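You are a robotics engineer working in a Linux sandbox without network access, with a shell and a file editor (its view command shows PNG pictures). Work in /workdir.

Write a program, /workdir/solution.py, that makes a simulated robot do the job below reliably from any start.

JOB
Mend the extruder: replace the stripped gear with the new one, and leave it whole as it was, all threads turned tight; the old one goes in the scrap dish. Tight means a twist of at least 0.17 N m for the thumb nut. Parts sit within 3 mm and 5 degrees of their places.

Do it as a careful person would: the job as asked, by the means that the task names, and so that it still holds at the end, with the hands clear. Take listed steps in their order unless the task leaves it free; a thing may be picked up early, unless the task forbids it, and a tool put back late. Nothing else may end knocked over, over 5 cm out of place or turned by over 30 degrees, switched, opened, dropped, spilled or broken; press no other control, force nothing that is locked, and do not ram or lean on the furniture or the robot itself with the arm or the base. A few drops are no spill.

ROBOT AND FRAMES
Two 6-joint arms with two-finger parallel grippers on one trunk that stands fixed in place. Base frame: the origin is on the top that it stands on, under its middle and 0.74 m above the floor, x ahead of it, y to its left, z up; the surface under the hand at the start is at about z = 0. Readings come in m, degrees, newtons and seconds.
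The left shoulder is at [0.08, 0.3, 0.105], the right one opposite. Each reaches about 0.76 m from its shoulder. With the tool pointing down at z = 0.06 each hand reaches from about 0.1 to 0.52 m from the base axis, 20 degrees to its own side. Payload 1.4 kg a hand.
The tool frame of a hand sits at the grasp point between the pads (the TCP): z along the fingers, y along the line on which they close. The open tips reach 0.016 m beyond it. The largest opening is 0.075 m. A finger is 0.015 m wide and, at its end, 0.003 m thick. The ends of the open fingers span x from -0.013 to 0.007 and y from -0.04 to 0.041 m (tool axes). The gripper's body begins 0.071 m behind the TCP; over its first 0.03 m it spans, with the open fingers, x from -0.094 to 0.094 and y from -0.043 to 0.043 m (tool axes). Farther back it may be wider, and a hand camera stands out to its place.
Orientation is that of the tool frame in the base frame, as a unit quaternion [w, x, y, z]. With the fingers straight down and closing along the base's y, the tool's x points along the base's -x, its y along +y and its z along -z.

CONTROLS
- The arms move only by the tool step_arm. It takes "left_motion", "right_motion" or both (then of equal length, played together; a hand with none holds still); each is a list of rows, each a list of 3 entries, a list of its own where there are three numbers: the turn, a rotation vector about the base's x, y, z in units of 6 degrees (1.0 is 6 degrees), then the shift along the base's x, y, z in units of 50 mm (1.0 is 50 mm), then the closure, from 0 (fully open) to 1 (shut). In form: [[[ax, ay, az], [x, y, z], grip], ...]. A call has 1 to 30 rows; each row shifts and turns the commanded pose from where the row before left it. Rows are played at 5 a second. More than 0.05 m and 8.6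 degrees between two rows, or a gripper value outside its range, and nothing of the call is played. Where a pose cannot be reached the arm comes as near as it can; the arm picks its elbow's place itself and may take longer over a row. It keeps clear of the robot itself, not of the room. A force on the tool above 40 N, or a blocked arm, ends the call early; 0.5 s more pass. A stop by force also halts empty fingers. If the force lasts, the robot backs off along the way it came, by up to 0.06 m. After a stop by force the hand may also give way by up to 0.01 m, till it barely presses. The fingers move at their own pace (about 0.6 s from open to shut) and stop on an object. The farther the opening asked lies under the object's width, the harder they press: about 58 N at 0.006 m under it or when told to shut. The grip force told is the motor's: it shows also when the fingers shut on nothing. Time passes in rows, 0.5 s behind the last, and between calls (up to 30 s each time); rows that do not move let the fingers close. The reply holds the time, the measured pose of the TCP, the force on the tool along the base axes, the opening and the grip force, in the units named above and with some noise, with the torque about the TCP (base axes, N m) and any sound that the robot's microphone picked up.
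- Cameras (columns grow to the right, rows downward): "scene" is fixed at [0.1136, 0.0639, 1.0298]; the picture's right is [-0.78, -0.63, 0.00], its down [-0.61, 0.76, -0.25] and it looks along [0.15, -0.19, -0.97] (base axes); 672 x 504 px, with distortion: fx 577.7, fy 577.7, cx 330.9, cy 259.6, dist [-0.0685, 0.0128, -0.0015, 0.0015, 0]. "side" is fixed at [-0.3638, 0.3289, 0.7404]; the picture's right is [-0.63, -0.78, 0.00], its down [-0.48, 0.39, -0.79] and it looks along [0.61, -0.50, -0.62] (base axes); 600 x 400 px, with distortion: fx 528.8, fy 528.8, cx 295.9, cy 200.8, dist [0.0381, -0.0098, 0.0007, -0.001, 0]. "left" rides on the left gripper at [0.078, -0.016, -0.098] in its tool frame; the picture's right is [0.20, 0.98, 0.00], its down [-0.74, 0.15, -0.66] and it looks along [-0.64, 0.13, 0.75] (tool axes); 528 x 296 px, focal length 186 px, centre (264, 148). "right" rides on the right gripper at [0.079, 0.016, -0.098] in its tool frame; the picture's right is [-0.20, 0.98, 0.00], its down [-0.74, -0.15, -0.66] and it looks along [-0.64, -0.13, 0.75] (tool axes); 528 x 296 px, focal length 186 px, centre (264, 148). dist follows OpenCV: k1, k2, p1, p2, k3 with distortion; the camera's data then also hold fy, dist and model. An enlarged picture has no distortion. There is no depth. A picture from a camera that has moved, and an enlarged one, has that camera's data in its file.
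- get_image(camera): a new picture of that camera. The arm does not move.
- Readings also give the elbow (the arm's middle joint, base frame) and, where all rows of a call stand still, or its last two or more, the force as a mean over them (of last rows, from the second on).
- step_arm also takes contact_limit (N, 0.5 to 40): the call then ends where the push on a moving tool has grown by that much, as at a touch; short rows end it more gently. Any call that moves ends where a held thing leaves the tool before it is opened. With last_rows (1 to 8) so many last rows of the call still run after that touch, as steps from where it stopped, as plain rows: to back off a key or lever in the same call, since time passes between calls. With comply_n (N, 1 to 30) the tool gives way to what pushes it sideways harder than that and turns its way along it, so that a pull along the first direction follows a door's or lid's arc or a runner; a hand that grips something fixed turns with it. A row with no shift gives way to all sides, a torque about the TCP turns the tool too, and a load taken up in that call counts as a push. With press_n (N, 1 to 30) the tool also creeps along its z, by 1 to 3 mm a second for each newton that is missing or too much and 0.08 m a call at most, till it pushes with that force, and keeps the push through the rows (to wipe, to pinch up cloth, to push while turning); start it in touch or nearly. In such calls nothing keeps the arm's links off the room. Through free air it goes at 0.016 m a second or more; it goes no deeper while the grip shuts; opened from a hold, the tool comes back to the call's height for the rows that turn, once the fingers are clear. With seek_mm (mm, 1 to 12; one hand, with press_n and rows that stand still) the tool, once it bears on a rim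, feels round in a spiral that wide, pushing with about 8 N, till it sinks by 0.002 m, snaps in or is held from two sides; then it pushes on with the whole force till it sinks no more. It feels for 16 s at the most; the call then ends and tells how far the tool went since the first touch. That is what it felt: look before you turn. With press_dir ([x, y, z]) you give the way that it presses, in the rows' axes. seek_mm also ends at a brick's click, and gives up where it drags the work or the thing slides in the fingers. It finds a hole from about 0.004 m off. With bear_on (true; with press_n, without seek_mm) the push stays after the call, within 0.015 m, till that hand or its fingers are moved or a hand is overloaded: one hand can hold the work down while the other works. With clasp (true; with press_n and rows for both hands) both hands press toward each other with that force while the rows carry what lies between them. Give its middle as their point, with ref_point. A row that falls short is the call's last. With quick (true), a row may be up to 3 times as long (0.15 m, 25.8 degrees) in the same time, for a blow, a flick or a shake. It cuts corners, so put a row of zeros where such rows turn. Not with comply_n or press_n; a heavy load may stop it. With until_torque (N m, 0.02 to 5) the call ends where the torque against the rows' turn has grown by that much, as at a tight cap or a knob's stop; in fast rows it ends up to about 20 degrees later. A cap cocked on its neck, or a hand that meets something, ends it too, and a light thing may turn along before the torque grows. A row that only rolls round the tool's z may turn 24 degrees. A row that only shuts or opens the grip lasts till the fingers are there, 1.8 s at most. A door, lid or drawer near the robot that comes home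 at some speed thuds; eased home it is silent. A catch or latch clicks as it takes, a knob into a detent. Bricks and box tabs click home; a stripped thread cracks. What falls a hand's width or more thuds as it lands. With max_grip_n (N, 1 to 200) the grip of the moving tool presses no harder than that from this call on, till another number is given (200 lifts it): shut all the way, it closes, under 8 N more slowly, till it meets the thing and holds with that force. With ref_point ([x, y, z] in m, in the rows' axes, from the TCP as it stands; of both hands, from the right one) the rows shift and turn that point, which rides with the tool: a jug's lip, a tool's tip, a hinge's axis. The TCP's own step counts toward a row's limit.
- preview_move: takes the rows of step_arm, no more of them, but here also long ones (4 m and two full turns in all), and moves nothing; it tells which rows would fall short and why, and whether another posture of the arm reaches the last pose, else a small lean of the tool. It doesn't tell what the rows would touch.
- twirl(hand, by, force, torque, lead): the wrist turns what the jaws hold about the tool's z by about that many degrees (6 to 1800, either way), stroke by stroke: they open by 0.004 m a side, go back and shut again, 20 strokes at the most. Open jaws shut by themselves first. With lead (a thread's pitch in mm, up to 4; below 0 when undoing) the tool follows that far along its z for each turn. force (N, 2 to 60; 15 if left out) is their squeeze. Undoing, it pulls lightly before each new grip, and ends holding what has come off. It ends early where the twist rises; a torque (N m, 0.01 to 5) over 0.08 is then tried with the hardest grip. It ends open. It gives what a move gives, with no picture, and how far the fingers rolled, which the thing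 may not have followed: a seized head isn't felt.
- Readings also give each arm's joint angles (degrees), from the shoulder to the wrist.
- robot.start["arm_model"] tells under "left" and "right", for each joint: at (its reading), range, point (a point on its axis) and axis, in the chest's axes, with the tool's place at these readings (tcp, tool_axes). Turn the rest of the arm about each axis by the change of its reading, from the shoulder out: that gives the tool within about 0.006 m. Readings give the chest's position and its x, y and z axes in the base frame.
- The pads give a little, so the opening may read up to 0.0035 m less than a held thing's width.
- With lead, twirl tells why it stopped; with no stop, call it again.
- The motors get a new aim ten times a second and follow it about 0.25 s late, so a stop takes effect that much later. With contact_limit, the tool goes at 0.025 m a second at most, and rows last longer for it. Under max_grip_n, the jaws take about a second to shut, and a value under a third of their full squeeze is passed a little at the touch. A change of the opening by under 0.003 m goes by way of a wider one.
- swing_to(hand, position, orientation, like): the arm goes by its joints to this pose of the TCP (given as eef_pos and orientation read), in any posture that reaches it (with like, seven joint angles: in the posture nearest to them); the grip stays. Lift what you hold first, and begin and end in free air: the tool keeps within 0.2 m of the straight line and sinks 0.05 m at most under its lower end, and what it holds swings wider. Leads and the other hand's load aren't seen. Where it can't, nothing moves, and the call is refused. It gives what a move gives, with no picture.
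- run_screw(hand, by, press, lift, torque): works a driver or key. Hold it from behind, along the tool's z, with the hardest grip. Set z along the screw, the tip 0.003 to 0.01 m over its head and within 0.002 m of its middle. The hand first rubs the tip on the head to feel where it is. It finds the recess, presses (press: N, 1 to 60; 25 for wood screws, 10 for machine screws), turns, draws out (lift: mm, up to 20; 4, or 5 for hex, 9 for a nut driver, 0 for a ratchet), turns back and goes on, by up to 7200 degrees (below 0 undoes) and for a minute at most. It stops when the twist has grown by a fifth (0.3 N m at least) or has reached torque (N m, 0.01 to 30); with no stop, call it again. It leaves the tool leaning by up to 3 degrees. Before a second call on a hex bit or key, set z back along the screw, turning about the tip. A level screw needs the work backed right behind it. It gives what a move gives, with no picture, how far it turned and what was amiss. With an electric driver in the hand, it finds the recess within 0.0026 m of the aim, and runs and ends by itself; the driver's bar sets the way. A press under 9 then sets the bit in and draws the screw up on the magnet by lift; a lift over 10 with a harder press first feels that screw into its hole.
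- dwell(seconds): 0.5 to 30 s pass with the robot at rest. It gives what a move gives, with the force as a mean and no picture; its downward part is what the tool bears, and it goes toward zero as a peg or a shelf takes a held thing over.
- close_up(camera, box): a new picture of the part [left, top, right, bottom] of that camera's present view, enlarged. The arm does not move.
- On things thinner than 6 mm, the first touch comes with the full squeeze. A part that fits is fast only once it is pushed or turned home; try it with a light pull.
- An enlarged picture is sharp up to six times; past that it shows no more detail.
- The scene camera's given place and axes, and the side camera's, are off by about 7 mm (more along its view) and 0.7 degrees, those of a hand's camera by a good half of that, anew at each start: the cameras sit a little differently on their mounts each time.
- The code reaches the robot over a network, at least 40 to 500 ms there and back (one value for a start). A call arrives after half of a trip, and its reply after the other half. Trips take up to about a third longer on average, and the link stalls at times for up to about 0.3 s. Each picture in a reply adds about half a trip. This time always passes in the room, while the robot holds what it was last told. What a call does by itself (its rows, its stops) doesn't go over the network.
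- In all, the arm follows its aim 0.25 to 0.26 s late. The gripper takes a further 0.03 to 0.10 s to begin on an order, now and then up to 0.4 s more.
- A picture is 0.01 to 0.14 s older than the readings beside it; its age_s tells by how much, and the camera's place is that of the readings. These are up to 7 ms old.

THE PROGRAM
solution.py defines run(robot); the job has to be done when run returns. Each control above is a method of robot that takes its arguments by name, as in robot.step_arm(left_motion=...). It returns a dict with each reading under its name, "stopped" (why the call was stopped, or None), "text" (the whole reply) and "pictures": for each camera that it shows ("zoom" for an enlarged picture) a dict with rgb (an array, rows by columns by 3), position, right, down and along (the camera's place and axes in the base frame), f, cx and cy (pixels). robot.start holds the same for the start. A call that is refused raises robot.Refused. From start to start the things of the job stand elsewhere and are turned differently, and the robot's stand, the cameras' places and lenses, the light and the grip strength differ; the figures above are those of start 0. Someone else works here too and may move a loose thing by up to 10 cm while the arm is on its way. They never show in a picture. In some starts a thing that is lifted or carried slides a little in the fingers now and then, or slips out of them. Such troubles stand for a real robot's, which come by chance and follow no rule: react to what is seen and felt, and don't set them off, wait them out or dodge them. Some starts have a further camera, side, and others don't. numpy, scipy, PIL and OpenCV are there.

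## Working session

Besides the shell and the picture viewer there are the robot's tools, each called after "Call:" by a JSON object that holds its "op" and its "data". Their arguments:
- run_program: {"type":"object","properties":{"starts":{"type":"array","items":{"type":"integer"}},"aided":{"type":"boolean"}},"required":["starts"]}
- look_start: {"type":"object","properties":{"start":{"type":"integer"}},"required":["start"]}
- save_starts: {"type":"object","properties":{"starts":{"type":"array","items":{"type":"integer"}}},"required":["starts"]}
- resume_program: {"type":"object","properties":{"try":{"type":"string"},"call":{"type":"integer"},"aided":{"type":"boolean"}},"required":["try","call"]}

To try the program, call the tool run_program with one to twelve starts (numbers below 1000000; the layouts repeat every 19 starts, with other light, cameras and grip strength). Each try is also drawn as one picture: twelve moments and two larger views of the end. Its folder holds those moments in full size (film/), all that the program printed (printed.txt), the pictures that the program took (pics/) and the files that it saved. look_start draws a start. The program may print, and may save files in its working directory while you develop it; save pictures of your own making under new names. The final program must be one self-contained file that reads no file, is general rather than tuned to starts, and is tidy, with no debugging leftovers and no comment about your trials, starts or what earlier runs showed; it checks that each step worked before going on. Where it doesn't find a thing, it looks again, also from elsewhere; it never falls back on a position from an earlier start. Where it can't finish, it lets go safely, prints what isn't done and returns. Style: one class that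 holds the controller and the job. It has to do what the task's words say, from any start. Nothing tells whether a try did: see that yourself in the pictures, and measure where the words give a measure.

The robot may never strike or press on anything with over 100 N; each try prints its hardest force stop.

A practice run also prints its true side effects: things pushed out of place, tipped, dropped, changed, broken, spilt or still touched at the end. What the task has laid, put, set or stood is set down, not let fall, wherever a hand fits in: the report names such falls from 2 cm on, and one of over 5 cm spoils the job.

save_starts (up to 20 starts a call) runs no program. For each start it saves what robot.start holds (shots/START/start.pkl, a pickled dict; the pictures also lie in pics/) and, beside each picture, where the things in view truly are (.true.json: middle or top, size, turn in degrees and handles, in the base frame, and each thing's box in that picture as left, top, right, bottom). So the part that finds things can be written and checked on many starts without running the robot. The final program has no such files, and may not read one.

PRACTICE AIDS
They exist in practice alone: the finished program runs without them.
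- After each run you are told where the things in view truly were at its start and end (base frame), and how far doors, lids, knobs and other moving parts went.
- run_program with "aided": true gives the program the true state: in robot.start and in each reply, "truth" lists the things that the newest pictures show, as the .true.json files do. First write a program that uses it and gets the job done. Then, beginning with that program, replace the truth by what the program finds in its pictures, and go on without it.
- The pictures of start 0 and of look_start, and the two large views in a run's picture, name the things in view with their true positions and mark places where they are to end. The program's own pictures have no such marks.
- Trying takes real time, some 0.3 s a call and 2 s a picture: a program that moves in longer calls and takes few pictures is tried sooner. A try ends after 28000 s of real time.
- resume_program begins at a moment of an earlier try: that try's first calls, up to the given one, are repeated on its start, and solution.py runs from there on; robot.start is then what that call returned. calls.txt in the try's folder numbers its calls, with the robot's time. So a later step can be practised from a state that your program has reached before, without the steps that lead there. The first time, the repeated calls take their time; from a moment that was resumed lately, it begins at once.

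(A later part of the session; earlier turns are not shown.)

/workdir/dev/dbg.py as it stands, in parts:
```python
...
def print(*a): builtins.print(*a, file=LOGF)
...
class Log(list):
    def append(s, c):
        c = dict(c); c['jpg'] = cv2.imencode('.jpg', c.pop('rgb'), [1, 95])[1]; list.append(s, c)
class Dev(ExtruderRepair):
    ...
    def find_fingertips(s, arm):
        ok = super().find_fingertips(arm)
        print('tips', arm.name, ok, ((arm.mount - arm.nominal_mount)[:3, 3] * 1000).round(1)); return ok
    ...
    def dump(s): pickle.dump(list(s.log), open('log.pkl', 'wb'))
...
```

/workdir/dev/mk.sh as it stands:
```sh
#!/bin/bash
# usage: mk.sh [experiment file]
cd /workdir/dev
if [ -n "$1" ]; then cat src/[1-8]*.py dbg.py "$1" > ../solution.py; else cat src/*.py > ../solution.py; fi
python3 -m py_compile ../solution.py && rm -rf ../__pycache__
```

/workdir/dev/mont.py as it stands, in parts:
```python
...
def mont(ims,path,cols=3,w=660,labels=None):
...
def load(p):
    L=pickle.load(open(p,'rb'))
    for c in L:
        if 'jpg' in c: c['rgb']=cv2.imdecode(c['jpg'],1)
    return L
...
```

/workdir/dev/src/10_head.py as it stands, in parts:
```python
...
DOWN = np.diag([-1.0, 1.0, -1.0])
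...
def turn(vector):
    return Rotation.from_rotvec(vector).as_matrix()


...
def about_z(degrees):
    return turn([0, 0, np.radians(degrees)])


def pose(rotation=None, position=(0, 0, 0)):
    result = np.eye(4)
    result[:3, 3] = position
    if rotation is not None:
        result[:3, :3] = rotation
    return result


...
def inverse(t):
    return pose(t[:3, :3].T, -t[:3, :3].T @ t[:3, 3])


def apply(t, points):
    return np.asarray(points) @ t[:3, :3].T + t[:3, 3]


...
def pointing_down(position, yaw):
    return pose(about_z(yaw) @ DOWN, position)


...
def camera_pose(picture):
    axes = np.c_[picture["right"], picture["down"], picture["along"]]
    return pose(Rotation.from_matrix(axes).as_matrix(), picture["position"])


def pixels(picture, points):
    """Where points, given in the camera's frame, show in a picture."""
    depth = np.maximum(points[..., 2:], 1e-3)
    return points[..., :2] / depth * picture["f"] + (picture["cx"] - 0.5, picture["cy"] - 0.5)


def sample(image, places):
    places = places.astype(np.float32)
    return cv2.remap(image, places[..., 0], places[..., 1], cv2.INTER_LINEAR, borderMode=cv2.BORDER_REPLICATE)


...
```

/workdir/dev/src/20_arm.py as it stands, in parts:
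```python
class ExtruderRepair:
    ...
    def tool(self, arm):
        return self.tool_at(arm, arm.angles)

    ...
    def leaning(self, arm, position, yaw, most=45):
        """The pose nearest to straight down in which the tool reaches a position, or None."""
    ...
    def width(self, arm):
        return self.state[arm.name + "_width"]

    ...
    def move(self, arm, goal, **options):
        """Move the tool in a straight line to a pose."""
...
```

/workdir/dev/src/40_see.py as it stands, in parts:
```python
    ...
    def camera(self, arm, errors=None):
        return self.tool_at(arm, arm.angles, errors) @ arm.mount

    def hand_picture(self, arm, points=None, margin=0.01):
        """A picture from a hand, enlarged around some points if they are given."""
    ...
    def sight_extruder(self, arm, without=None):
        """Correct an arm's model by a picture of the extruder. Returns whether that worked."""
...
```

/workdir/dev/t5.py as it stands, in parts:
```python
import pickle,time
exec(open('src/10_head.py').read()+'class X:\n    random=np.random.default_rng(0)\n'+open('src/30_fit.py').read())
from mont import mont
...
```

```bash
cd /workdir/runs; f(){ sed -E 's/^#([0-9]+) [0-9]+s l //; s/ Tz [-0-9.]+ w / w/' ; }; echo S38; cat 013_start38/log.txt | f | awk '!/^down/ || /F \[[^,]*, [^,]*, ([2-9]|[1-9][0-9])\./ || /heard/' | cut -c1-140 | head -60; echo S57; cat 013_start57/log.txt | f | sed -n '/at cover/,$p' | cut -c1-130;  grep -E 'pull [0-9]' 013_start57/log.txt 013_start95/log.txt| cut -c1-140
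```

```text
S38
tips left True [-1.9 -1.3  4.7]
[-0.01  0.49  0.18  0.42  0.14 -2.88] [ 2.7 -1.1  0.4  0.1  0. ]
at feed knob [ -8.6   0.1 112.5] y49.7 t0.3 d [0. 0. 0.] F [1.38, -2.19, 0.42] w0.037 0.0  
shut [ -9.7  -0.6 112.6] y49.7 t0.3 d [ 0.2 -1.4  0. ] F [0.97, -2.52, 0.52] w0.0238 57.5  
   held  feed knob [-0.8 -0.1 18.6] axis [-0.2 -0.2] yaw -130.3
up [ -9.3  -0.4 142.3] y49.7 t0.7 d [0. 0. 0.] F [0.01, 0.45, -1.02] w0.0238 58.6  {'heard': 'pop'}
   held  feed knob [-1.7 -0.1 19.4] axis [-0.   1.1] yaw -130.3
over shaft [-10.6  -1.  128.8] y49.7 t0.2 d [-0.4 -0.1  0.3] F [0.93, -0.67, -0.02] w0.0238 57.8  
   foot [ -9.5   0.1 109.5] 1.1 in hand [-1.6 -0.1 19.3]
down [-10.9  -0.7 125.4] y49.9 t0.2 d [-0.7 -0.5 -2.3] F [1.79, -2.07, 5.02] w0.0238 58.3  
down [ -9.9  -1.  123.8] y49.9 t0.5 d [-0.4  0.6 -2.6] F [1.46, -1.71, 4.52] w0.0238 59.1  
down [ -9.4  -1.  112.1] y50.0 t0.4 d [-0.4  1.1 -4.9] F [1.5, -2.2, 8.21] w0.0238 58.1  {'heard': 'snap'}
down [ -9.5  -1.  111.7] y50.0 t0.6 d [-0.4  1.  -6.5] F [2.3, -3.61, 14.05] w0.0238 57.9  
down [-10.1  -0.5 111.1] y50.1 t0.9 d [-0.9  0.4 -7.9] F [2.64, -3.93, 18.83] w0.0238 57.7  
down [ -9.5  -1.2 110.9] y49.9 t1.0 d [-0.1  1.  -9.7] F [2.68, -2.98, 21.37] w0.0238 57.5  
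down [-10.7  -2.  109.2] y49.9 t0.9 d [ 0.7 -0.2 -9.9] F [2.77, -3.09, 24.0] w0.0238 58.2  
down [-10.9  -2.1 108.8] y49.9 t1.1 d [  0.8  -0.4 -11.5] F [3.0, -3.52, 28.17] w0.0238 58.0  
pushed [-10.   -0.7 112.4] y49.8 t1.9 d [  0.7  -0.5 -11.6] F [3.0, -3.52, 28.17] w0.0238 58.0  
   foot [-8.7  0.5 93.3] 2.4 in hand [-1.2 -0.  19.2]
up [ -9.8  -1.3 141.8] y49.9 t0.5 d [0. 0. 0.] F [-1.39, 2.06, -1.23] w0.0238 57.9  {'heard': 'pop'}
   held  feed knob [-1.1  0.  19.1] axis [-3.5  0.7] yaw -130.2
over shaft [-10.   -0.6 128. ] y5.2 t0.2 d [-0.3  0.6  0.1] F [0.04, 0.25, -0.03] w0.0238 58.5  
   foot [ -8.8  -0.8 109. ] 2.8 in hand [-1.2 -0.2 19. ]
down [-10.   -0.4 113.8] y5.1 t0.1 d [-0.3  0.2  1. ] F [1.38, -2.6, 2.24] w0.0238 57.9  
down [ -9.4  -0.4 112.7] y5.1 t0.0 d [-0.3  0.9  0.1] F [0.93, -2.26, 3.91] w0.0238 58.3  {'heard': 'snap'}
down [ -9.5  -0.4 112.6] y5.0 t0.2 d [-0.3  0.8 -1.7] F [2.0, -2.85, 7.43] w0.0238 57.8  
down [ -9.7  -0.5 112.2] y4.9 t0.4 d [-0.2  0.5 -3.2] F [1.93, -2.91, 11.4] w0.0238 57.7  
down [ -9.8  -0.4 111.8] y4.9 t0.7 d [-0.3  0.4 -4.8] F [2.05, -3.08, 16.35] w0.0238 57.8  
down [ -9.9  -0.3 111.5] y4.9 t0.9 d [-0.4  0.4 -6.4] F [1.13, -3.46, 21.11] w0.0238 57.6  
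down [-11.1  -0.4 110.4] y5.0 t1.0 d [-0.3 -0.8 -7.3] F [1.12, -3.46, 22.71] w0.0238 58.4  
down [-11.4  -1.  109.5] y4.9 t0.8 d [ 0.3 -1.1 -8.4] F [0.81, -2.46, 24.95] w0.0238 58.5  
pushed [-10.    0.  111.9] y4.8 t1.4 d [-0.2 -0.6 -8.5] F [0.81, -2.46, 24.95] w0.0238 58.5  
   foot [-8.5  0.1 93.1] 2.1 in hand [-1.1 -0.3 18.8]
up [-10.   -0.1 138.5] y4.8 t0.4 d [0. 0. 0.] F [-1.38, 1.95, -0.88] w0.0238 58.2  {'heard': 'pop'}
   held  feed knob [-1.3 -0.3 18.9] axis [-1.4  2.7] yaw -130.3
over shaft [ -9.    0.3 128.8] y-50.6 t0.1 d [ 1.1 -0.5  0.3] F [0.12, 0.49, -0.69] w0.0238 58.2  
   foot [ -8.1  -0.8 109.7] 3.3 in hand [-1.4  0.  19.1]
down [ -9.6   0.5 125.9] y-50.3 t0.5 d [ 1.2 -1.6 -0.4] F [0.88, -2.39, 2.15] w0.0238 57.8  
down [ -9.5   1.2 114.2] y-50.2 t0.8 d [ 0.7 -1.8 -2.7] F [0.63, -1.07, 2.03] w0.0238 58.0  
down [ -9.5   1.  112.6] y-50.2 t0.8 d [ 0.9 -1.7 -3.1] F [1.58, -1.94, 6.27] w0.0238 58.0  {'heard': 'snap'}
down [ -8.9   0.4 112.2] y-50.3 t0.7 d [ 1.5 -1.1 -4.6] F [0.64, -0.77, 8.9] w0.0238 57.5  
down [ -9.2   0.9 112. ] y-50.2 t0.7 d [ 1.  -1.4 -6.5] F [0.04, -0.68, 10.72] w0.0238 58.0  
down [ -9.6   1.  111.7] y-50.3 t1.0 d [ 0.9 -1.8 -8.1] F [-0.08, -2.27, 18.13] w0.0238 57.5  
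down [ -9.9   1.3 111.4] y-50.3 t1.1 d [ 0.6 -2.1 -9.8] F [-0.95, -2.79, 20.92] w0.0238 58.6  
down [-10.9   0.7 109.9] y-50.4 t1.3 d [  1.3  -3.1 -10.3] F [-1.17, -2.86, 23.85] w0.0238 57.6  
down [-11.4   0.7 109.1] y-50.4 t1.4 d [  1.2  -3.6 -11.4] F [-2.42, -3.01, 26.56] w0.0238 58.4  
pushed [ -9.2   0.2 111.6] y-50.8 t1.7 d [  1.2  -2.8 -11.5] F [-2.42, -3.01, 26.56] w0.0238 58.4  
   foot [-8.4 -0.2 93.1] 3.9 in hand [-1.1 -0.1 18.5]
up [-10.1   0.2 141.7] y-50.3 t0.6 d [0. 0. 0.] F [-0.52, 1.54, -0.54] w0.0238 58.5  {'heard': 'pop'}
over table [-190.    44.2   23.3] y60.3 t0.3 d [0. 0. 0.] F [-1.89, 0.6, 0.06] w0.0238 57.9  
down [-189.5   44.9   17.2] y60.3 t0.2 d [-0.7  0.6 -1.9] F [0.49, -0.1, 6.55] w0.0238 58.3  
open [-189.8   45.3   15.2] y60.4 t0.2 d [-1.1  0.3  0.1] F [0.06, 0.14, 2.63] w0.0386 0.0  
S57
at cover [  0.5  -0.2 100. ] y-0.1 t0.3 d [0. 0. 0.] F [0.56, -0.75, 0.93] w0.0573 0.1  
shut [-0.2  0.1 99.4] y-0.0 t0.4 d [-0.3 -0.2  0.3] F [-0.01, 0.06, 0.39] w0.0429 57.7  
   held  cover [-0.1 -0.1 17.4] axis [-0.4  0.2] yaw 180.0
CKPT cover 157
pull [  0.3   0.1 101.2] y-0.1 t0.5 d [-0.3  0.4  1.6] F [-1.22, 2.53, -1.54] w0.0429 57.5  
pull [  0.4  -0.5 104. ] y-0.2 t0.5 d [0.1 0.6 1.7] F [-0.58, 1.4, -1.67] w0.0429 57.8  
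pull [ -0.   -0.1 107. ] y-0.1 t0.5 d [-0.3  0.3  1.8] F [-0.8, 1.5, -1.53] w0.0429 57.9  
pull [  0.4  -0.3 110. ] y-0.2 t0.4 d [-0.1  0.7  1.8] F [-0.39, 1.36, -1.65] w0.0429 58.2  
pull [  0.2  -0.4 112.9] y-0.2 t0.4 d [-0.   0.5  1.9] F [-0.44, 1.14, -1.62] w0.0429 58.6  
pull [  0.1   0.  115.9] y-0.1 t0.5 d [-0.5  0.4  1.9] F [-1.04, 1.15, -1.67] w0.0429 58.1  
pull [  0.2  -0.4 119.7] y-0.2 t0.4 d [-0.1  0.5  1.1] F [-0.9, 2.36, -2.12] w0.0429 58.2  
pull [  0.3  -0.3 122.2] y-0.2 t0.5 d [-0.2  0.6  1.6] F [-0.54, 1.56, -1.71] w0.0429 57.9  
pull [  0.4   0.2 125.6] y-0.2 t0.6 d [-0.6  0.8  1.2] F [-0.57, 1.63, -1.39] w0.0429 58.2  
pull [  1.8   0.8 127.9] y-0.2 t0.9 d [-1.3  2.1  1.9] F [-0.84, 1.75, -1.44] w0.0429 58.1  
pull [  1.3   0.7 131.1] y-0.2 t0.9 d [-1.2  1.7  1.7] F [-0.66, 1.29, -1.55] w0.0429 57.8  
pull [  1.6   1.1 134.7] y-0.2 t1.0 d [-1.6  2.   1.1] F [-1.15, 1.71, -1.42] w0.0429 57.8  
off [  1.9   1.4 134.7] y-0.2 t1.2 d [-1.9  1.2  1.2] F [-1.15, 1.71, -1.42] w0.0429 57.8  
   foot [  2.4   1.5 117.2] 0.5 in hand [-0.2 -0.1 17.5]
over table [-300.8  124.3   23.6] y29.9 t0.4 d [0. 0. 0.] F [0.43, 0.07, 0.11] w0.0429 58.0  
down [-301.2  124.6   22. ] y29.9 t0.2 d [-0.3 -0.4 -0.4] F [-0.16, -0.04, 0.38] w0.0429 57.8  
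down [-300.3  125.2   20.5] y29.9 t0.2 d [-0.9  0.5 -0.9] F [-0.29, 0.19, 0.72] w0.0429 57.8  
down [-300.8  124.7   18.7] y29.9 t0.2 d [-0.4 -0.  -1.1] F [-0.4, 0.09, 0.57] w0.0429 57.5  
down [-300.6  124.    16.1] y29.8 t0.2 d [ 0.3  0.2 -0.5] F [-0.25, 0.03, 0.34] w0.0429 57.9  
down [-300.6  123.5   15. ] y29.8 t0.3 d [ 0.8  0.2 -1.4] F [-0.23, -0.23, 1.27] w0.0429 58.0  
down [-301.2  123.    13.9] y29.9 t0.6 d [ 1.3 -0.4 -2.3] F [-0.22, -0.98, 5.73] w0.0429 57.9  
open [-300.7  124.1   12.2] y29.7 t0.3 d [ 0.2  0.1 -0.6] F [0.3, -0.46, 2.25] w0.0581 0.1  
CKPT open 193
013_start57/log.txt:#70 179s l pull 16 [-54.2   0.5 122.7] y128.6 t0.6 d [-0.5  1.8  0.9] F [0.07, -0.17, -1.42] Tz -0.04 w 0.0241 28.9  
013_start57/log.txt:#130 341s l pull 16 [ 57.4   1.6 121.3] y128.4 t1.4 d [-1.6  1.4  2.3] F [-0.56, 0.47, -6.21] Tz -0.03 w 0.0237 31.9  
013_start95/log.txt:#61 162s l pull 16 [-54.2   0.8 121.8] y118.5 t0.9 d [-0.8  1.7  1.8] F [-0.26, -0.08, -1.21] Tz 0.02 w 0.0238 28.3  
```

```bash
cd /workdir/dev; python3 - <<'E'
from mont import *
A=load('/workdir/runs/013_start38/log.pkl');B=load('/workdir/runs/013_start57/log.pkl')
S=[('A',A,i) for i,c in enumerate(A) if c['tag']=='shaft'][-1:]+[('B',B,i) for i,c in enumerate(B) if c['tag'] in('pins','inside','')]+[('B',B,i) for i,c in enumerate(B) if c['tag']=='parked'][1:]
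mont([L[i]['rgb'][:,:,::-1] for n,L,i in S],'/tmp/m1.png',3,600,[f"{n}{i} {L[i]['tag']}" for n,L,i in S])
E
```

```text
(no output)
```

View /tmp/m1.png

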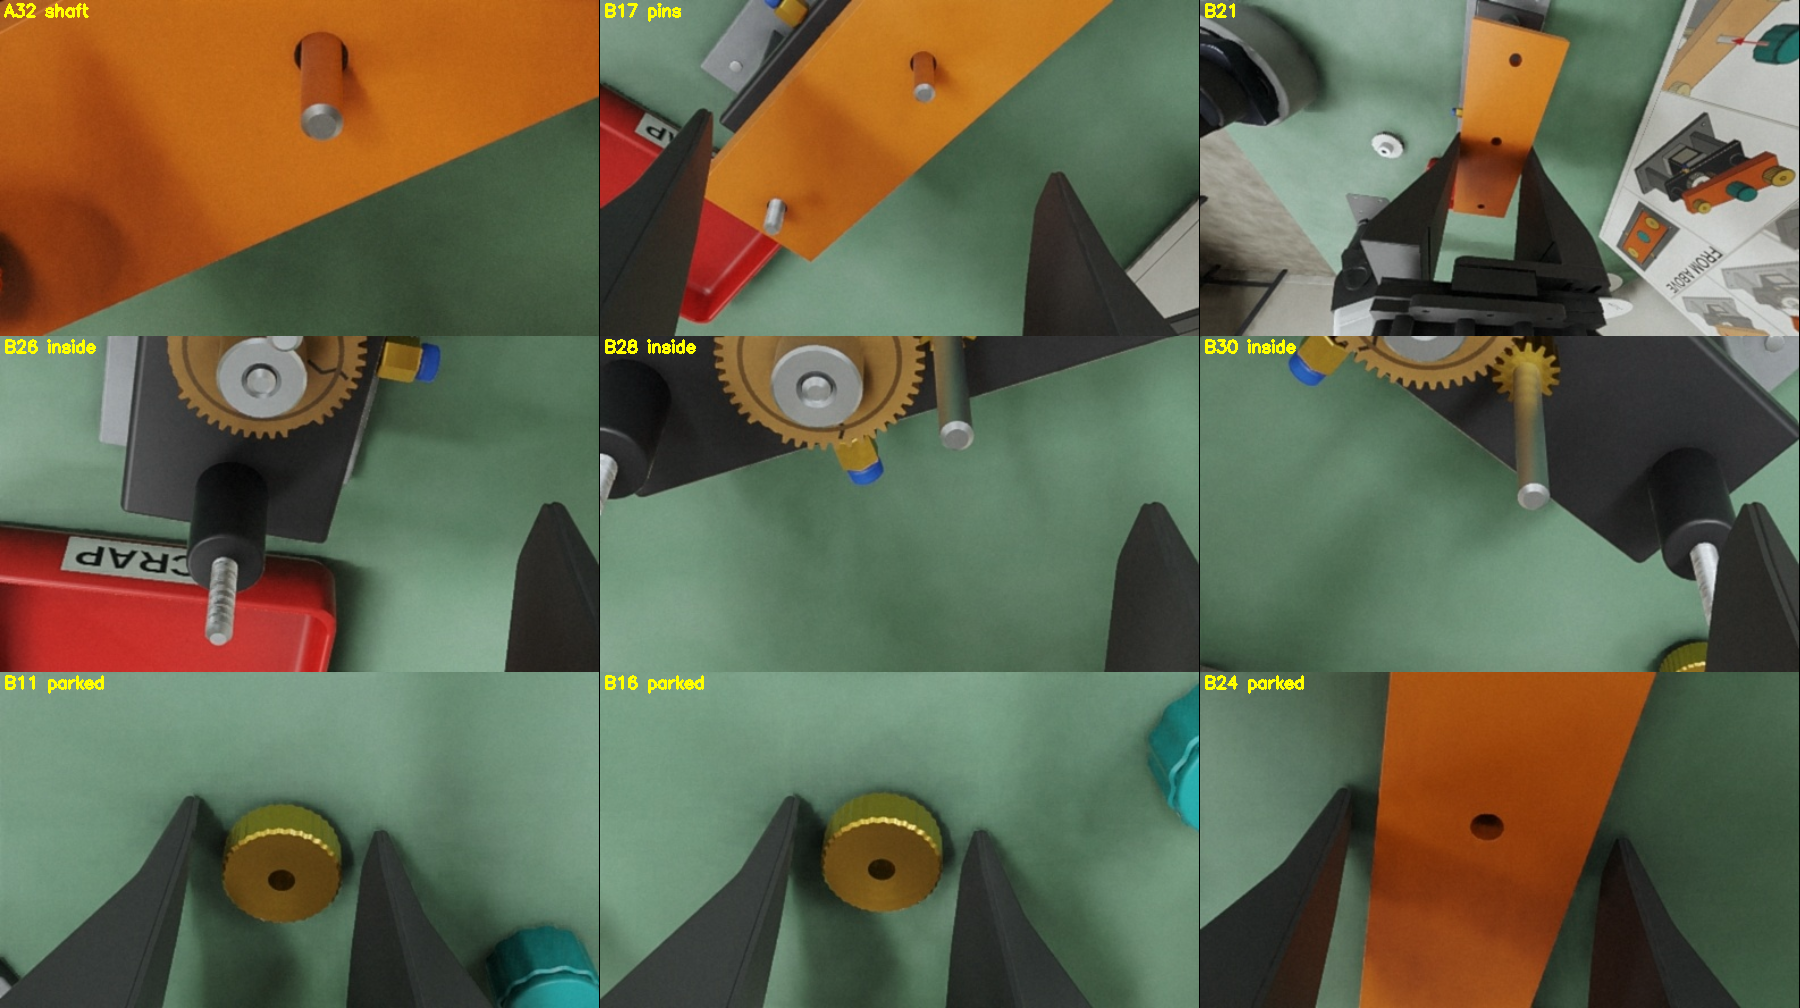

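```bash
cd /workdir/dev; python3 - <<'E'
import json,cv2,numpy as np
for s in range(19):
    T={t['name']:t for t in json.load(open(f'../shots/{s}/pics/000_scene.true.json'))['things']}
    c=json.load(open(f'../shots/{s}/pics/000_scene.json'))
    g=lambda n:(*T[n]['centre'][:2],round(T[n]['yaw'])) if n in T else None
    print(s,'E',g('extruder cover'),'G',g('new gear')[:2],'D',g('scrap dish'),'L',g('leaflet'),'S',(g('filament spool') or [])[:2],'C',(g('stock carton') or [])[:2],np.round(c['position'],2))
ims=[cv2.imread(f'../shots/{s}/pics/000_scene.png') for s in (2,3,5,7,8,11,13,16,17)]
ims=[cv2.resize(i,(560,420),interpolation=cv2.INTER_AREA) for i in ims]
cv2.imwrite('/tmp/m1.png',np.vstack([np.hstack(ims[i:i+3]) for i in (0,3,6)]))
E
```

```text
0 E (0.235, 0.03, -90) G (0.113, -0.08) D (0.222, -0.133, -176) L (0.531, -0.01, -72) S (0.615, -0.51) C (0.615, 0.55) [0.11 0.06 1.03]
1 E (0.235, 0.13, -90) G (0.307, 0.005) D (0.245, -0.17, -90) L (0.553, 0.16, -72) S (0.615, -0.41) C [] [ 0.11 -0.09  0.98]
2 E (0.235, 0.13, -90) G (0.117, -0.02) D (0.245, -0.17, -90) L (0.423, 0.226, -105) S (0.615, -0.41) C [] [ 0.04 -0.03  1.08]
3 E (0.235, 0.03, -90) G (0.199, -0.111) D (0.245, -0.27, -90) L (0.427, 0.148, -90) S (0.615, -0.51) C (0.615, 0.55) [0.02 0.09 1.01]
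4 E (0.235, 0.03, -90) G (0.336, -0.04) D (0.191, -0.222, 81) L (0.556, 0.032, -88) S (0.615, -0.51) C (0.615, 0.55) [ 0.01 -0.15  0.97]
5 E (0.235, 0.03, -90) G (0.18, -0.123) D (0.181, -0.228, -175) L (0.404, 0.119, -96) S (0.615, -0.51) C (0.615, 0.55) [-0.08  0.2   0.97]
6 E (0.235, 0.13, -90) G (0.139, 0.011) D (0.159, -0.107, 70) L (0.456, 0.146, -90) S (0.615, -0.41) C [] [0.18 0.16 1.03]
7 E (0.235, 0.13, -90) G (0.306, 0.131) D (0.234, -0.065, 178) L (0.5, 0.032, -94) S (0.615, -0.41) C (0.615, 0.65) [-0.06  0.07  0.97]
8 E (0.235, 0.13, -90) G (0.271, -0.034) D (0.245, -0.17, -90) L (0.424, -0.002, -90) S (0.615, -0.41) C (0.615, 0.65) [ 0.22 -0.18  0.99]
9 E (0.235, 0.08, -90) G (0.187, -0.084) D (0.245, -0.22, -90) L (0.489, -0.051, -84) S (0.615, -0.46) C (0.615, 0.6) [-0.15 -0.02  0.96]
10 E (0.235, 0.03, -90) G (0.328, -0.034) D (0.245, -0.27, -90) L (0.561, -0.045, -83) S (0.615, -0.51) C (0.615, 0.55) [ 0.01 -0.04  0.99]
11 E (0.235, 0.03, -90) G (0.205, -0.206) D (0.313, -0.094, 70) L (0.528, 0.02, -84) S (0.615, -0.51) C (0.615, 0.55) [ 0.03 -0.18  0.97]
12 E (0.235, 0.13, -90) G (0.251, -0.07) D (0.139, -0.069, 66) L (0.528, 0.133, -107) S (0.615, -0.41) C (0.615, 0.65) [-0.14  0.06  1.03]
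13 E (0.235, 0.03, -90) G (0.351, 0.094) D (0.164, -0.103, -123) L (0.549, -0.098, -103) S (0.615, -0.51) C (0.615, 0.55) [0.   0.11 0.98]
14 E (0.235, 0.13, -90) G (0.242, -0.016) D (0.245, -0.17, -90) L (0.463, 0.202, -97) S (0.615, -0.41) C [] [-0.09 -0.06  1.  ]
15 E (0.235, 0.03, -90) G (0.145, 0.122) D (0.131, -0.1, -87) L (0.463, 0.063, -75) S (0.615, -0.51) C (0.615, 0.55) [-0.05 -0.06  1.02]
16 E (0.185, 0.13, -90) G (0.314, 0.117) D (0.102, 0.087, -92) L (0.503, 0.137, -74) S (0.565, -0.41) C (0.565, 0.65) [-0.06 -0.07  1.01]
17 E (0.329, 0.209, -135) G (0.26, 0.038) D (0.103, 0.093, -38) L (0.56, -0.031, -147) S (0.216, -0.442) C [] [0.35 0.15 1.07]
18 E (0.185, 0.08, -90) G (0.238, -0.049) D (0.195, -0.22, -90) L (0.46, 0.037, -81) S (0.565, -0.46) C (0.565, 0.6) [-0.02 -0.08  1.  ]
```

View /tmp/m1.png

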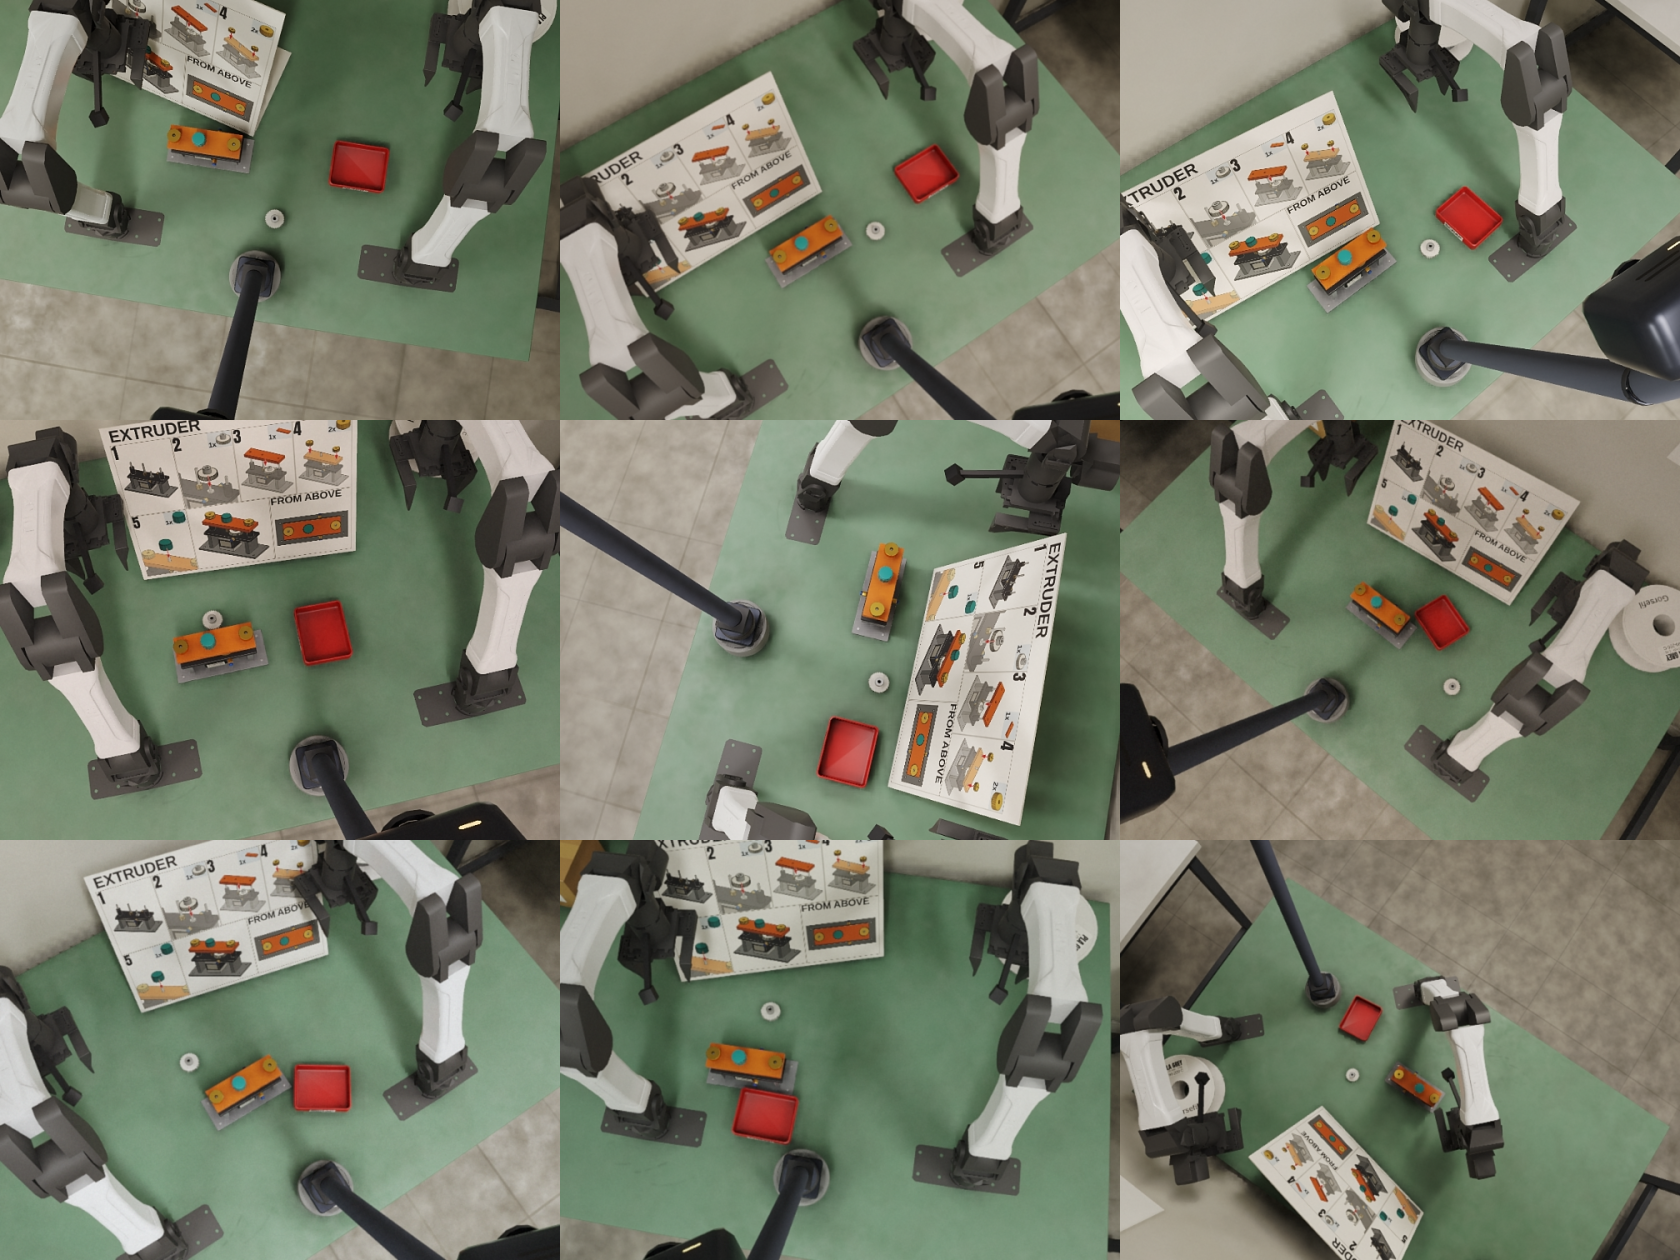

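```bash
cd /workdir/dev; cat > e5.py <<'E'
def run(robot):
    j=Dev(robot)
    try: go(j)
    except Exception:
        import traceback; print(traceback.format_exc()[-900:])
    finally: j.dump()
def go(j):
    a,b=j.arms
    j.extruder=E=pose(about_z(-90),[.235,.03,0])
    j.move(a,pointing_down([0.25,0.25,0.15],-30)); j.find_fingertips(a)
    for x,y,yaw in ((.245,.04,0),(.245,.02,-50),(.24,.06,30)):
        j.move(a,j.leaning(a,[x,y,.155],yaw)); j.sight_extruder(a); a.calibrated=True
    j.move(a,pointing_down([0.25,0.3,0.15],0))
    j.move(b,pointing_down([0.25,-0.25,0.15],30)); j.find_fingertips(b)
    for x,y,yaw in ((.245,.02,0),(.245,.04,50),(.24,.0,-30)):
        j.move(b,j.leaning(b,[x,y,.155],yaw)); j.sight_extruder(b); b.calibrated=True
    j.move(b,pose(about_z(90)@turn([0,np.radians(-35),0])@DOWN,[.25,-.15,.19]))
    for yaw,o in ((0,.075),(0,.02),(-90,.075),(-90,.02),(80,.03)):
        a.opening=o; j.move(a,pointing_down([.25,.2,.13],yaw))
        c=j.hand_picture(b,apply(j.tool(a),[[x,y,z] for x in(-.1,.1) for y in (-.1,.1) for z in (.02,-.2)]),.0)
        j.log.append(dict(c,tag='hand',T=inverse(j.camera(b))@j.tool(a),w=j.width(a)))
E
./mk.sh e5.py
```

```text
(no output)
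```

Call:
{"op": "run_program", "data": {"starts": [0]}}

```text
start 0: the program ran to its end; ended at 55 s after 28 calls; force stops 0; side effects: none; picture: runs/014_start0/film.png
truly, at the start (base frame, m): new gear middle [0.113, -0.08, 0.01], turned -165.0 degrees; extruder cover middle [0.235, 0.03, 0.087], turned -90.0 degrees; thumb nut middle [0.235, 0.086, 0.099], turned -90.0 degrees; thumb nut middle [0.235, -0.026, 0.099], turned -90.0 degrees; feed knob middle [0.235, 0.039, 0.103], turned -90.0 degrees; stripped gear middle [0.235, 0.015, 0.069], turned -90.0 degrees; scrap top [0.222, -0.133, 0.004], turned -176.0 degrees; scrap dish middle [0.222, -0.133, 0.013], turned -176.0 degrees; leaflet middle [0.531, -0.01, 0.133], turned -72.0 degrees; filament spool middle [0.615, -0.51, 0.033], turned 144.0 degrees; stock carton middle [0.615, 0.55, 0.055], turned -95.0 degrees
truly, at the end (base frame, m): new gear middle [0.113, -0.08, 0.01], turned -165.0 degrees; extruder cover middle [0.235, 0.03, 0.087], turned -90.0 degrees; thumb nut middle [0.235, 0.086, 0.099], turned -90.0 degrees; thumb nut middle [0.235, -0.026, 0.099], turned -90.0 degrees; feed knob middle [0.235, 0.039, 0.103], turned -90.0 degrees; stripped gear middle [0.235, 0.015, 0.069], turned -90.0 degrees; scrap top [0.222, -0.133, 0.004], turned -176.0 degrees; scrap dish middle [0.222, -0.133, 0.013], turned -176.0 degrees; leaflet middle [0.531, -0.01, 0.133], turned -72.0 degrees
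```

```bash
cd /workdir/dev; cat ../runs/014_start0/log.txt; cat > t6.py <<'E'
from mont import *
exec(open('src/10_head.py').read())
L=[c for c in load('/workdir/runs/014_start0/log.pkl') if c['tag']=='hand']
out=[]
for c,ax in zip([L[0],L[1],L[2],L[3]],'yyxx'):
    # orthographic resample in the tool's plane
    u=np.arange(-.14,.14,.0004); z=np.arange(-.24,.03,.0004)
    U,Z=np.meshgrid(u,z); O=np.zeros_like(U)
    P=np.stack([U,O,Z],-1) if ax=='y' else np.stack([O,U,Z],-1)
    im=sample(c['rgb'],pixels(c,apply(c['T'],P)))[:,:,::-1].copy()
    im=(255*(im/255.)**.6).astype(np.uint8)
    for k in range(-12,13,4):
        x=int((k/100+.14)/.0004); cv2.line(im,(x,0),(x,700),(0,255,255),1); cv2.putText(im,str(k*10),(x+2,12),0,.4,(0,0,255),1)
    for k in range(-20,3,4):
        y=int((k/100+.24)/.0004); cv2.line(im,(0,y),(700,y),(0,255,255),1); cv2.putText(im,str(k*10),(2,y-2),0,.4,(0,0,255),1)
    print(ax,inverse(c['T'])[:3,3].round(3)); out.append(im)
cv2.imwrite('/tmp/m1.png',np.vstack([np.hstack(out[:2]),np.hstack(out[2:])]))
E
python3 t6.py
```

```text
tips left True [-1.8  4.2  0.1]
tips right False [0. 0. 0.]
y [ 0.005 -0.47  -0.094]
y [ 0.018 -0.473 -0.094]
x [-0.471 -0.028 -0.091]
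x [-0.472 -0.019 -0.095]
```

View /tmp/m1.png

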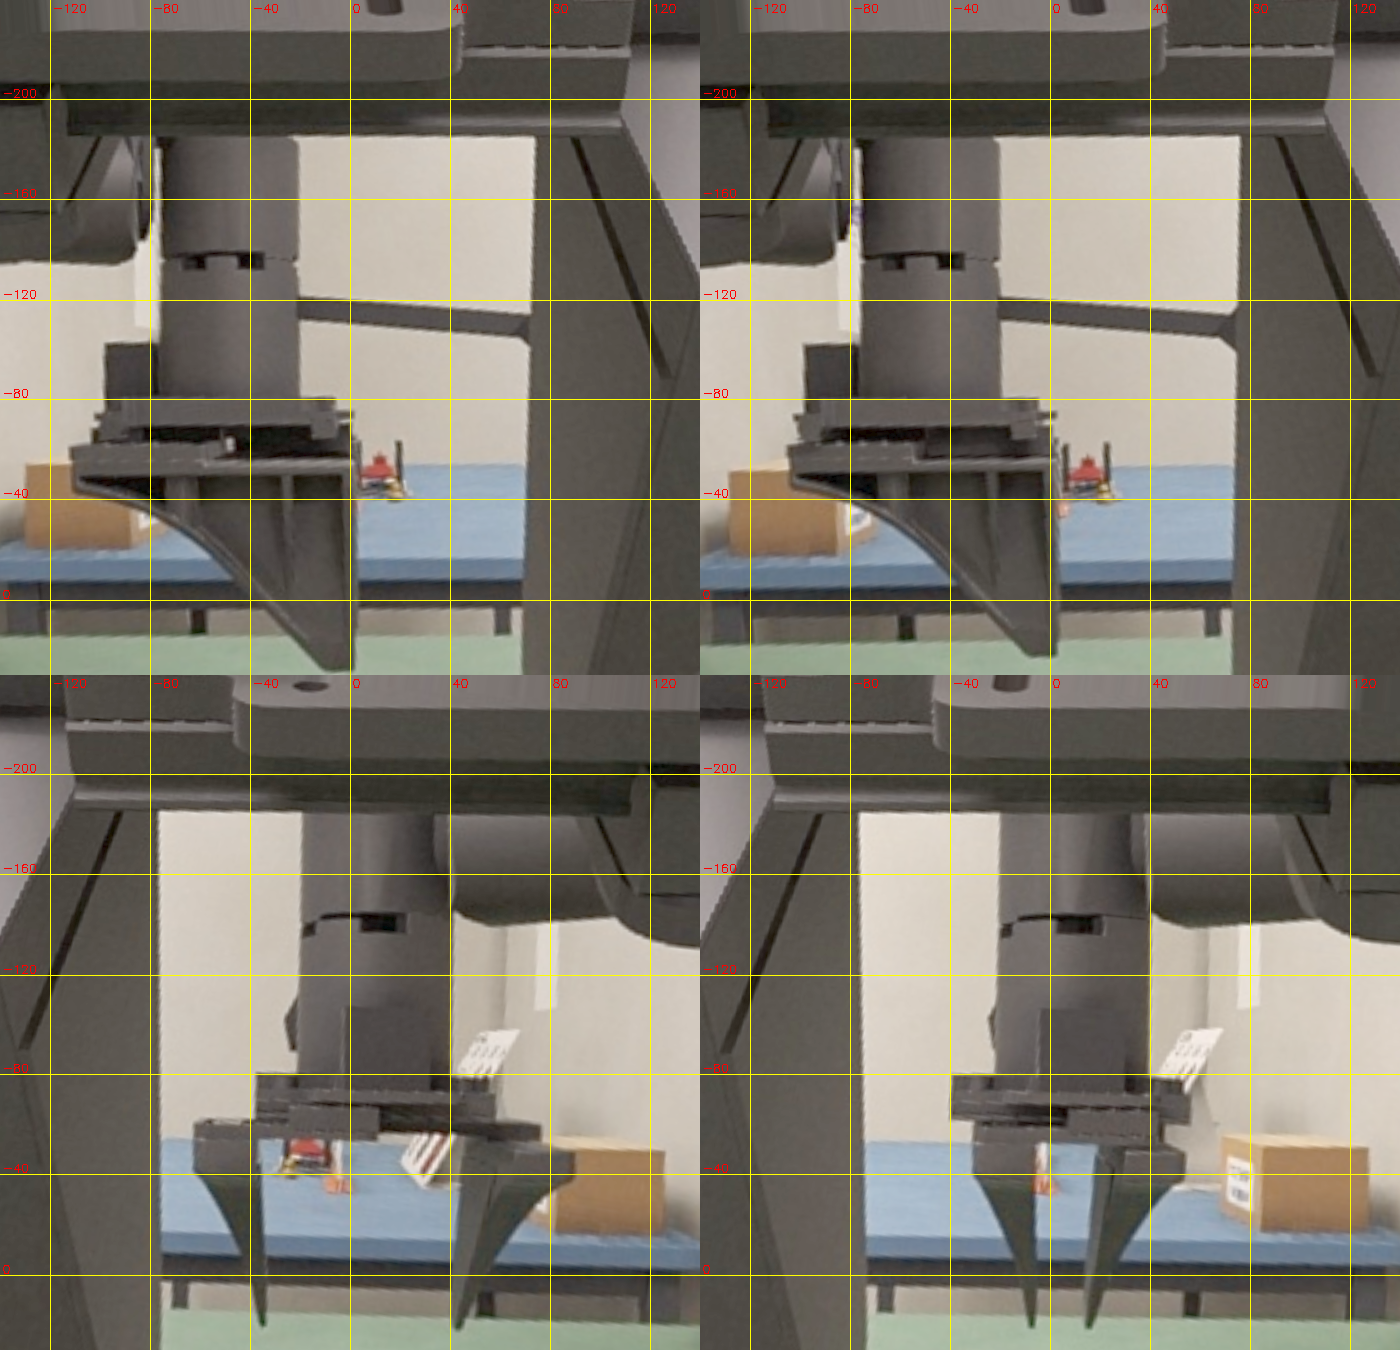

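```bash
cd /workdir/dev; cat > off.py <<'E'
import pickle,json,glob,sys,time
exec(open('/workdir/dev/src/10_head.py').read())
np.set_printoptions(suppress=True,linewidth=200)
def start(s):
    d=pickle.load(open(f'/workdir/shots/{s}/start.pkl','rb'))
    T={}
    for t in json.load(open(f'/workdir/shots/{s}/pics/000_scene.true.json'))['things']: T.setdefault(t['name'],t)
    return d,T
def undist(p):
    if 'dist' not in p: return p
    K=np.array([[p['f'],0,p['cx']-.5],[0,p.get('fy',p['f']),p['cy']-.5],[0,0,1]])
    q=dict(p); q['rgb']=cv2.undistort(p['rgb'],K,np.array(p['dist'])); q.pop('dist'); return q
E
cat > t7.py <<'E'
from off import *
R={}; ims=[]
for s in range(19):
    d,T=start(s); p=undist(d['pictures']['scene']); C=inverse(camera_pose(p))
    hsv=cv2.cvtColor(cv2.GaussianBlur(p['rgb'],(0,0),.7).astype(np.float32)/255,cv2.COLOR_RGB2HSV)
    h,sa,v=cv2.split(hsv)
    def at(P,r): 
        u=pixels(p,apply(C,P)).round().astype(int); return hsv[max(u[1]-r,0):u[1]+r+1,max(u[0]-r,0):u[0]+r+1].reshape(-1,3)
    def st(n,a):
        if len(a): R.setdefault(n,[]).append(np.percentile(a,[10,50,90],axis=0))
    a=hsv.reshape(-1,3); st('table',a[(a[:,0]>75)&(a[:,0]<165)&(a[:,1]>.1)])
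    a=at(T['extruder cover']['centre'],30); st('knob',a[(a[:,0]>160)&(a[:,0]<210)&(a[:,1]>.5)]); st('cover',a[(a[:,0]>10)&(a[:,0]<36)&(a[:,1]>.75)])
    a=at(T['scrap dish']['centre'],10); a=a.copy(); a[:,0]=(a[:,0]+180)%360-180; st('dish',a)
    a=at(T['new gear']['centre'],18); st('gear',a[(a[:,1]<.2)&(a[:,2]>.4)])
    L=pose(about_z(T['leaflet']['yaw']),[*T['leaflet']['centre'][:2],0])
    a=at(apply(L,[0.03,0,.13]),40); st('paper',a[a[:,2]>np.percentile(a[:,2],60)])
    if s in(0,2,8,11,13,17):
        im=p['rgb'][:,:,::-1].copy()
        u=pixels(p,apply(C@L,[[-.21,-.0965,0.003],[.21,-.0965,0.003],[.21,.06,.265],[-.21,.06,.265]])); cv2.polylines(im,[u.round().astype(np.int32)],True,(255,0,255),1)
        u=pixels(p,apply(C@L,[[-.21,.0965,0],[.21,.0965,0]])); cv2.polylines(im,[u.round().astype(np.int32)],True,(255,255,0),1)
        ims.append(im[::,::][:504,:672])
for n,v in R.items():
    v=np.array(v); print(n,'low',v[:,0].min(0).round(2),'med',v[:,1].min(0).round(2),v[:,1].max(0).round(2),'high',v[:,2].max(0).round(2))
cv2.imwrite('/tmp/m1.png',cv2.resize(np.vstack([np.hstack(ims[:3]),np.hstack(ims[3:])]),None,fx=.8,fy=.8,interpolation=cv2.INTER_AREA))
E
python3 t7.py
```

```text
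table low [85.71  0.13  0.22] med [90.    0.18  0.39] [141.82   0.3    0.63] high [145.71   0.35   0.7 ]
knob low [165.87   0.53   0.32] med [169.29   0.62   0.34] [180.53   0.72   0.67] high [180.6    0.77   0.69]
cover low [17.55  0.76  0.39] med [18.46  0.8   0.5 ] [33.13  0.87  0.84] high [34.45  0.89  0.86]
dish low [0.   0.53 0.51] med [1.03 0.56 0.56] [4.44 0.85 0.82] high [4.81 0.86 0.84]
gear low [25.71  0.02  0.42] med [31.76  0.03  0.49] [99.29  0.16  0.78] high [132.63   0.2    0.86]
paper low [22.5   0.02  0.62] med [30.    0.02  0.64] [86.67  0.15  0.87] high [90.    0.16  0.88]
```

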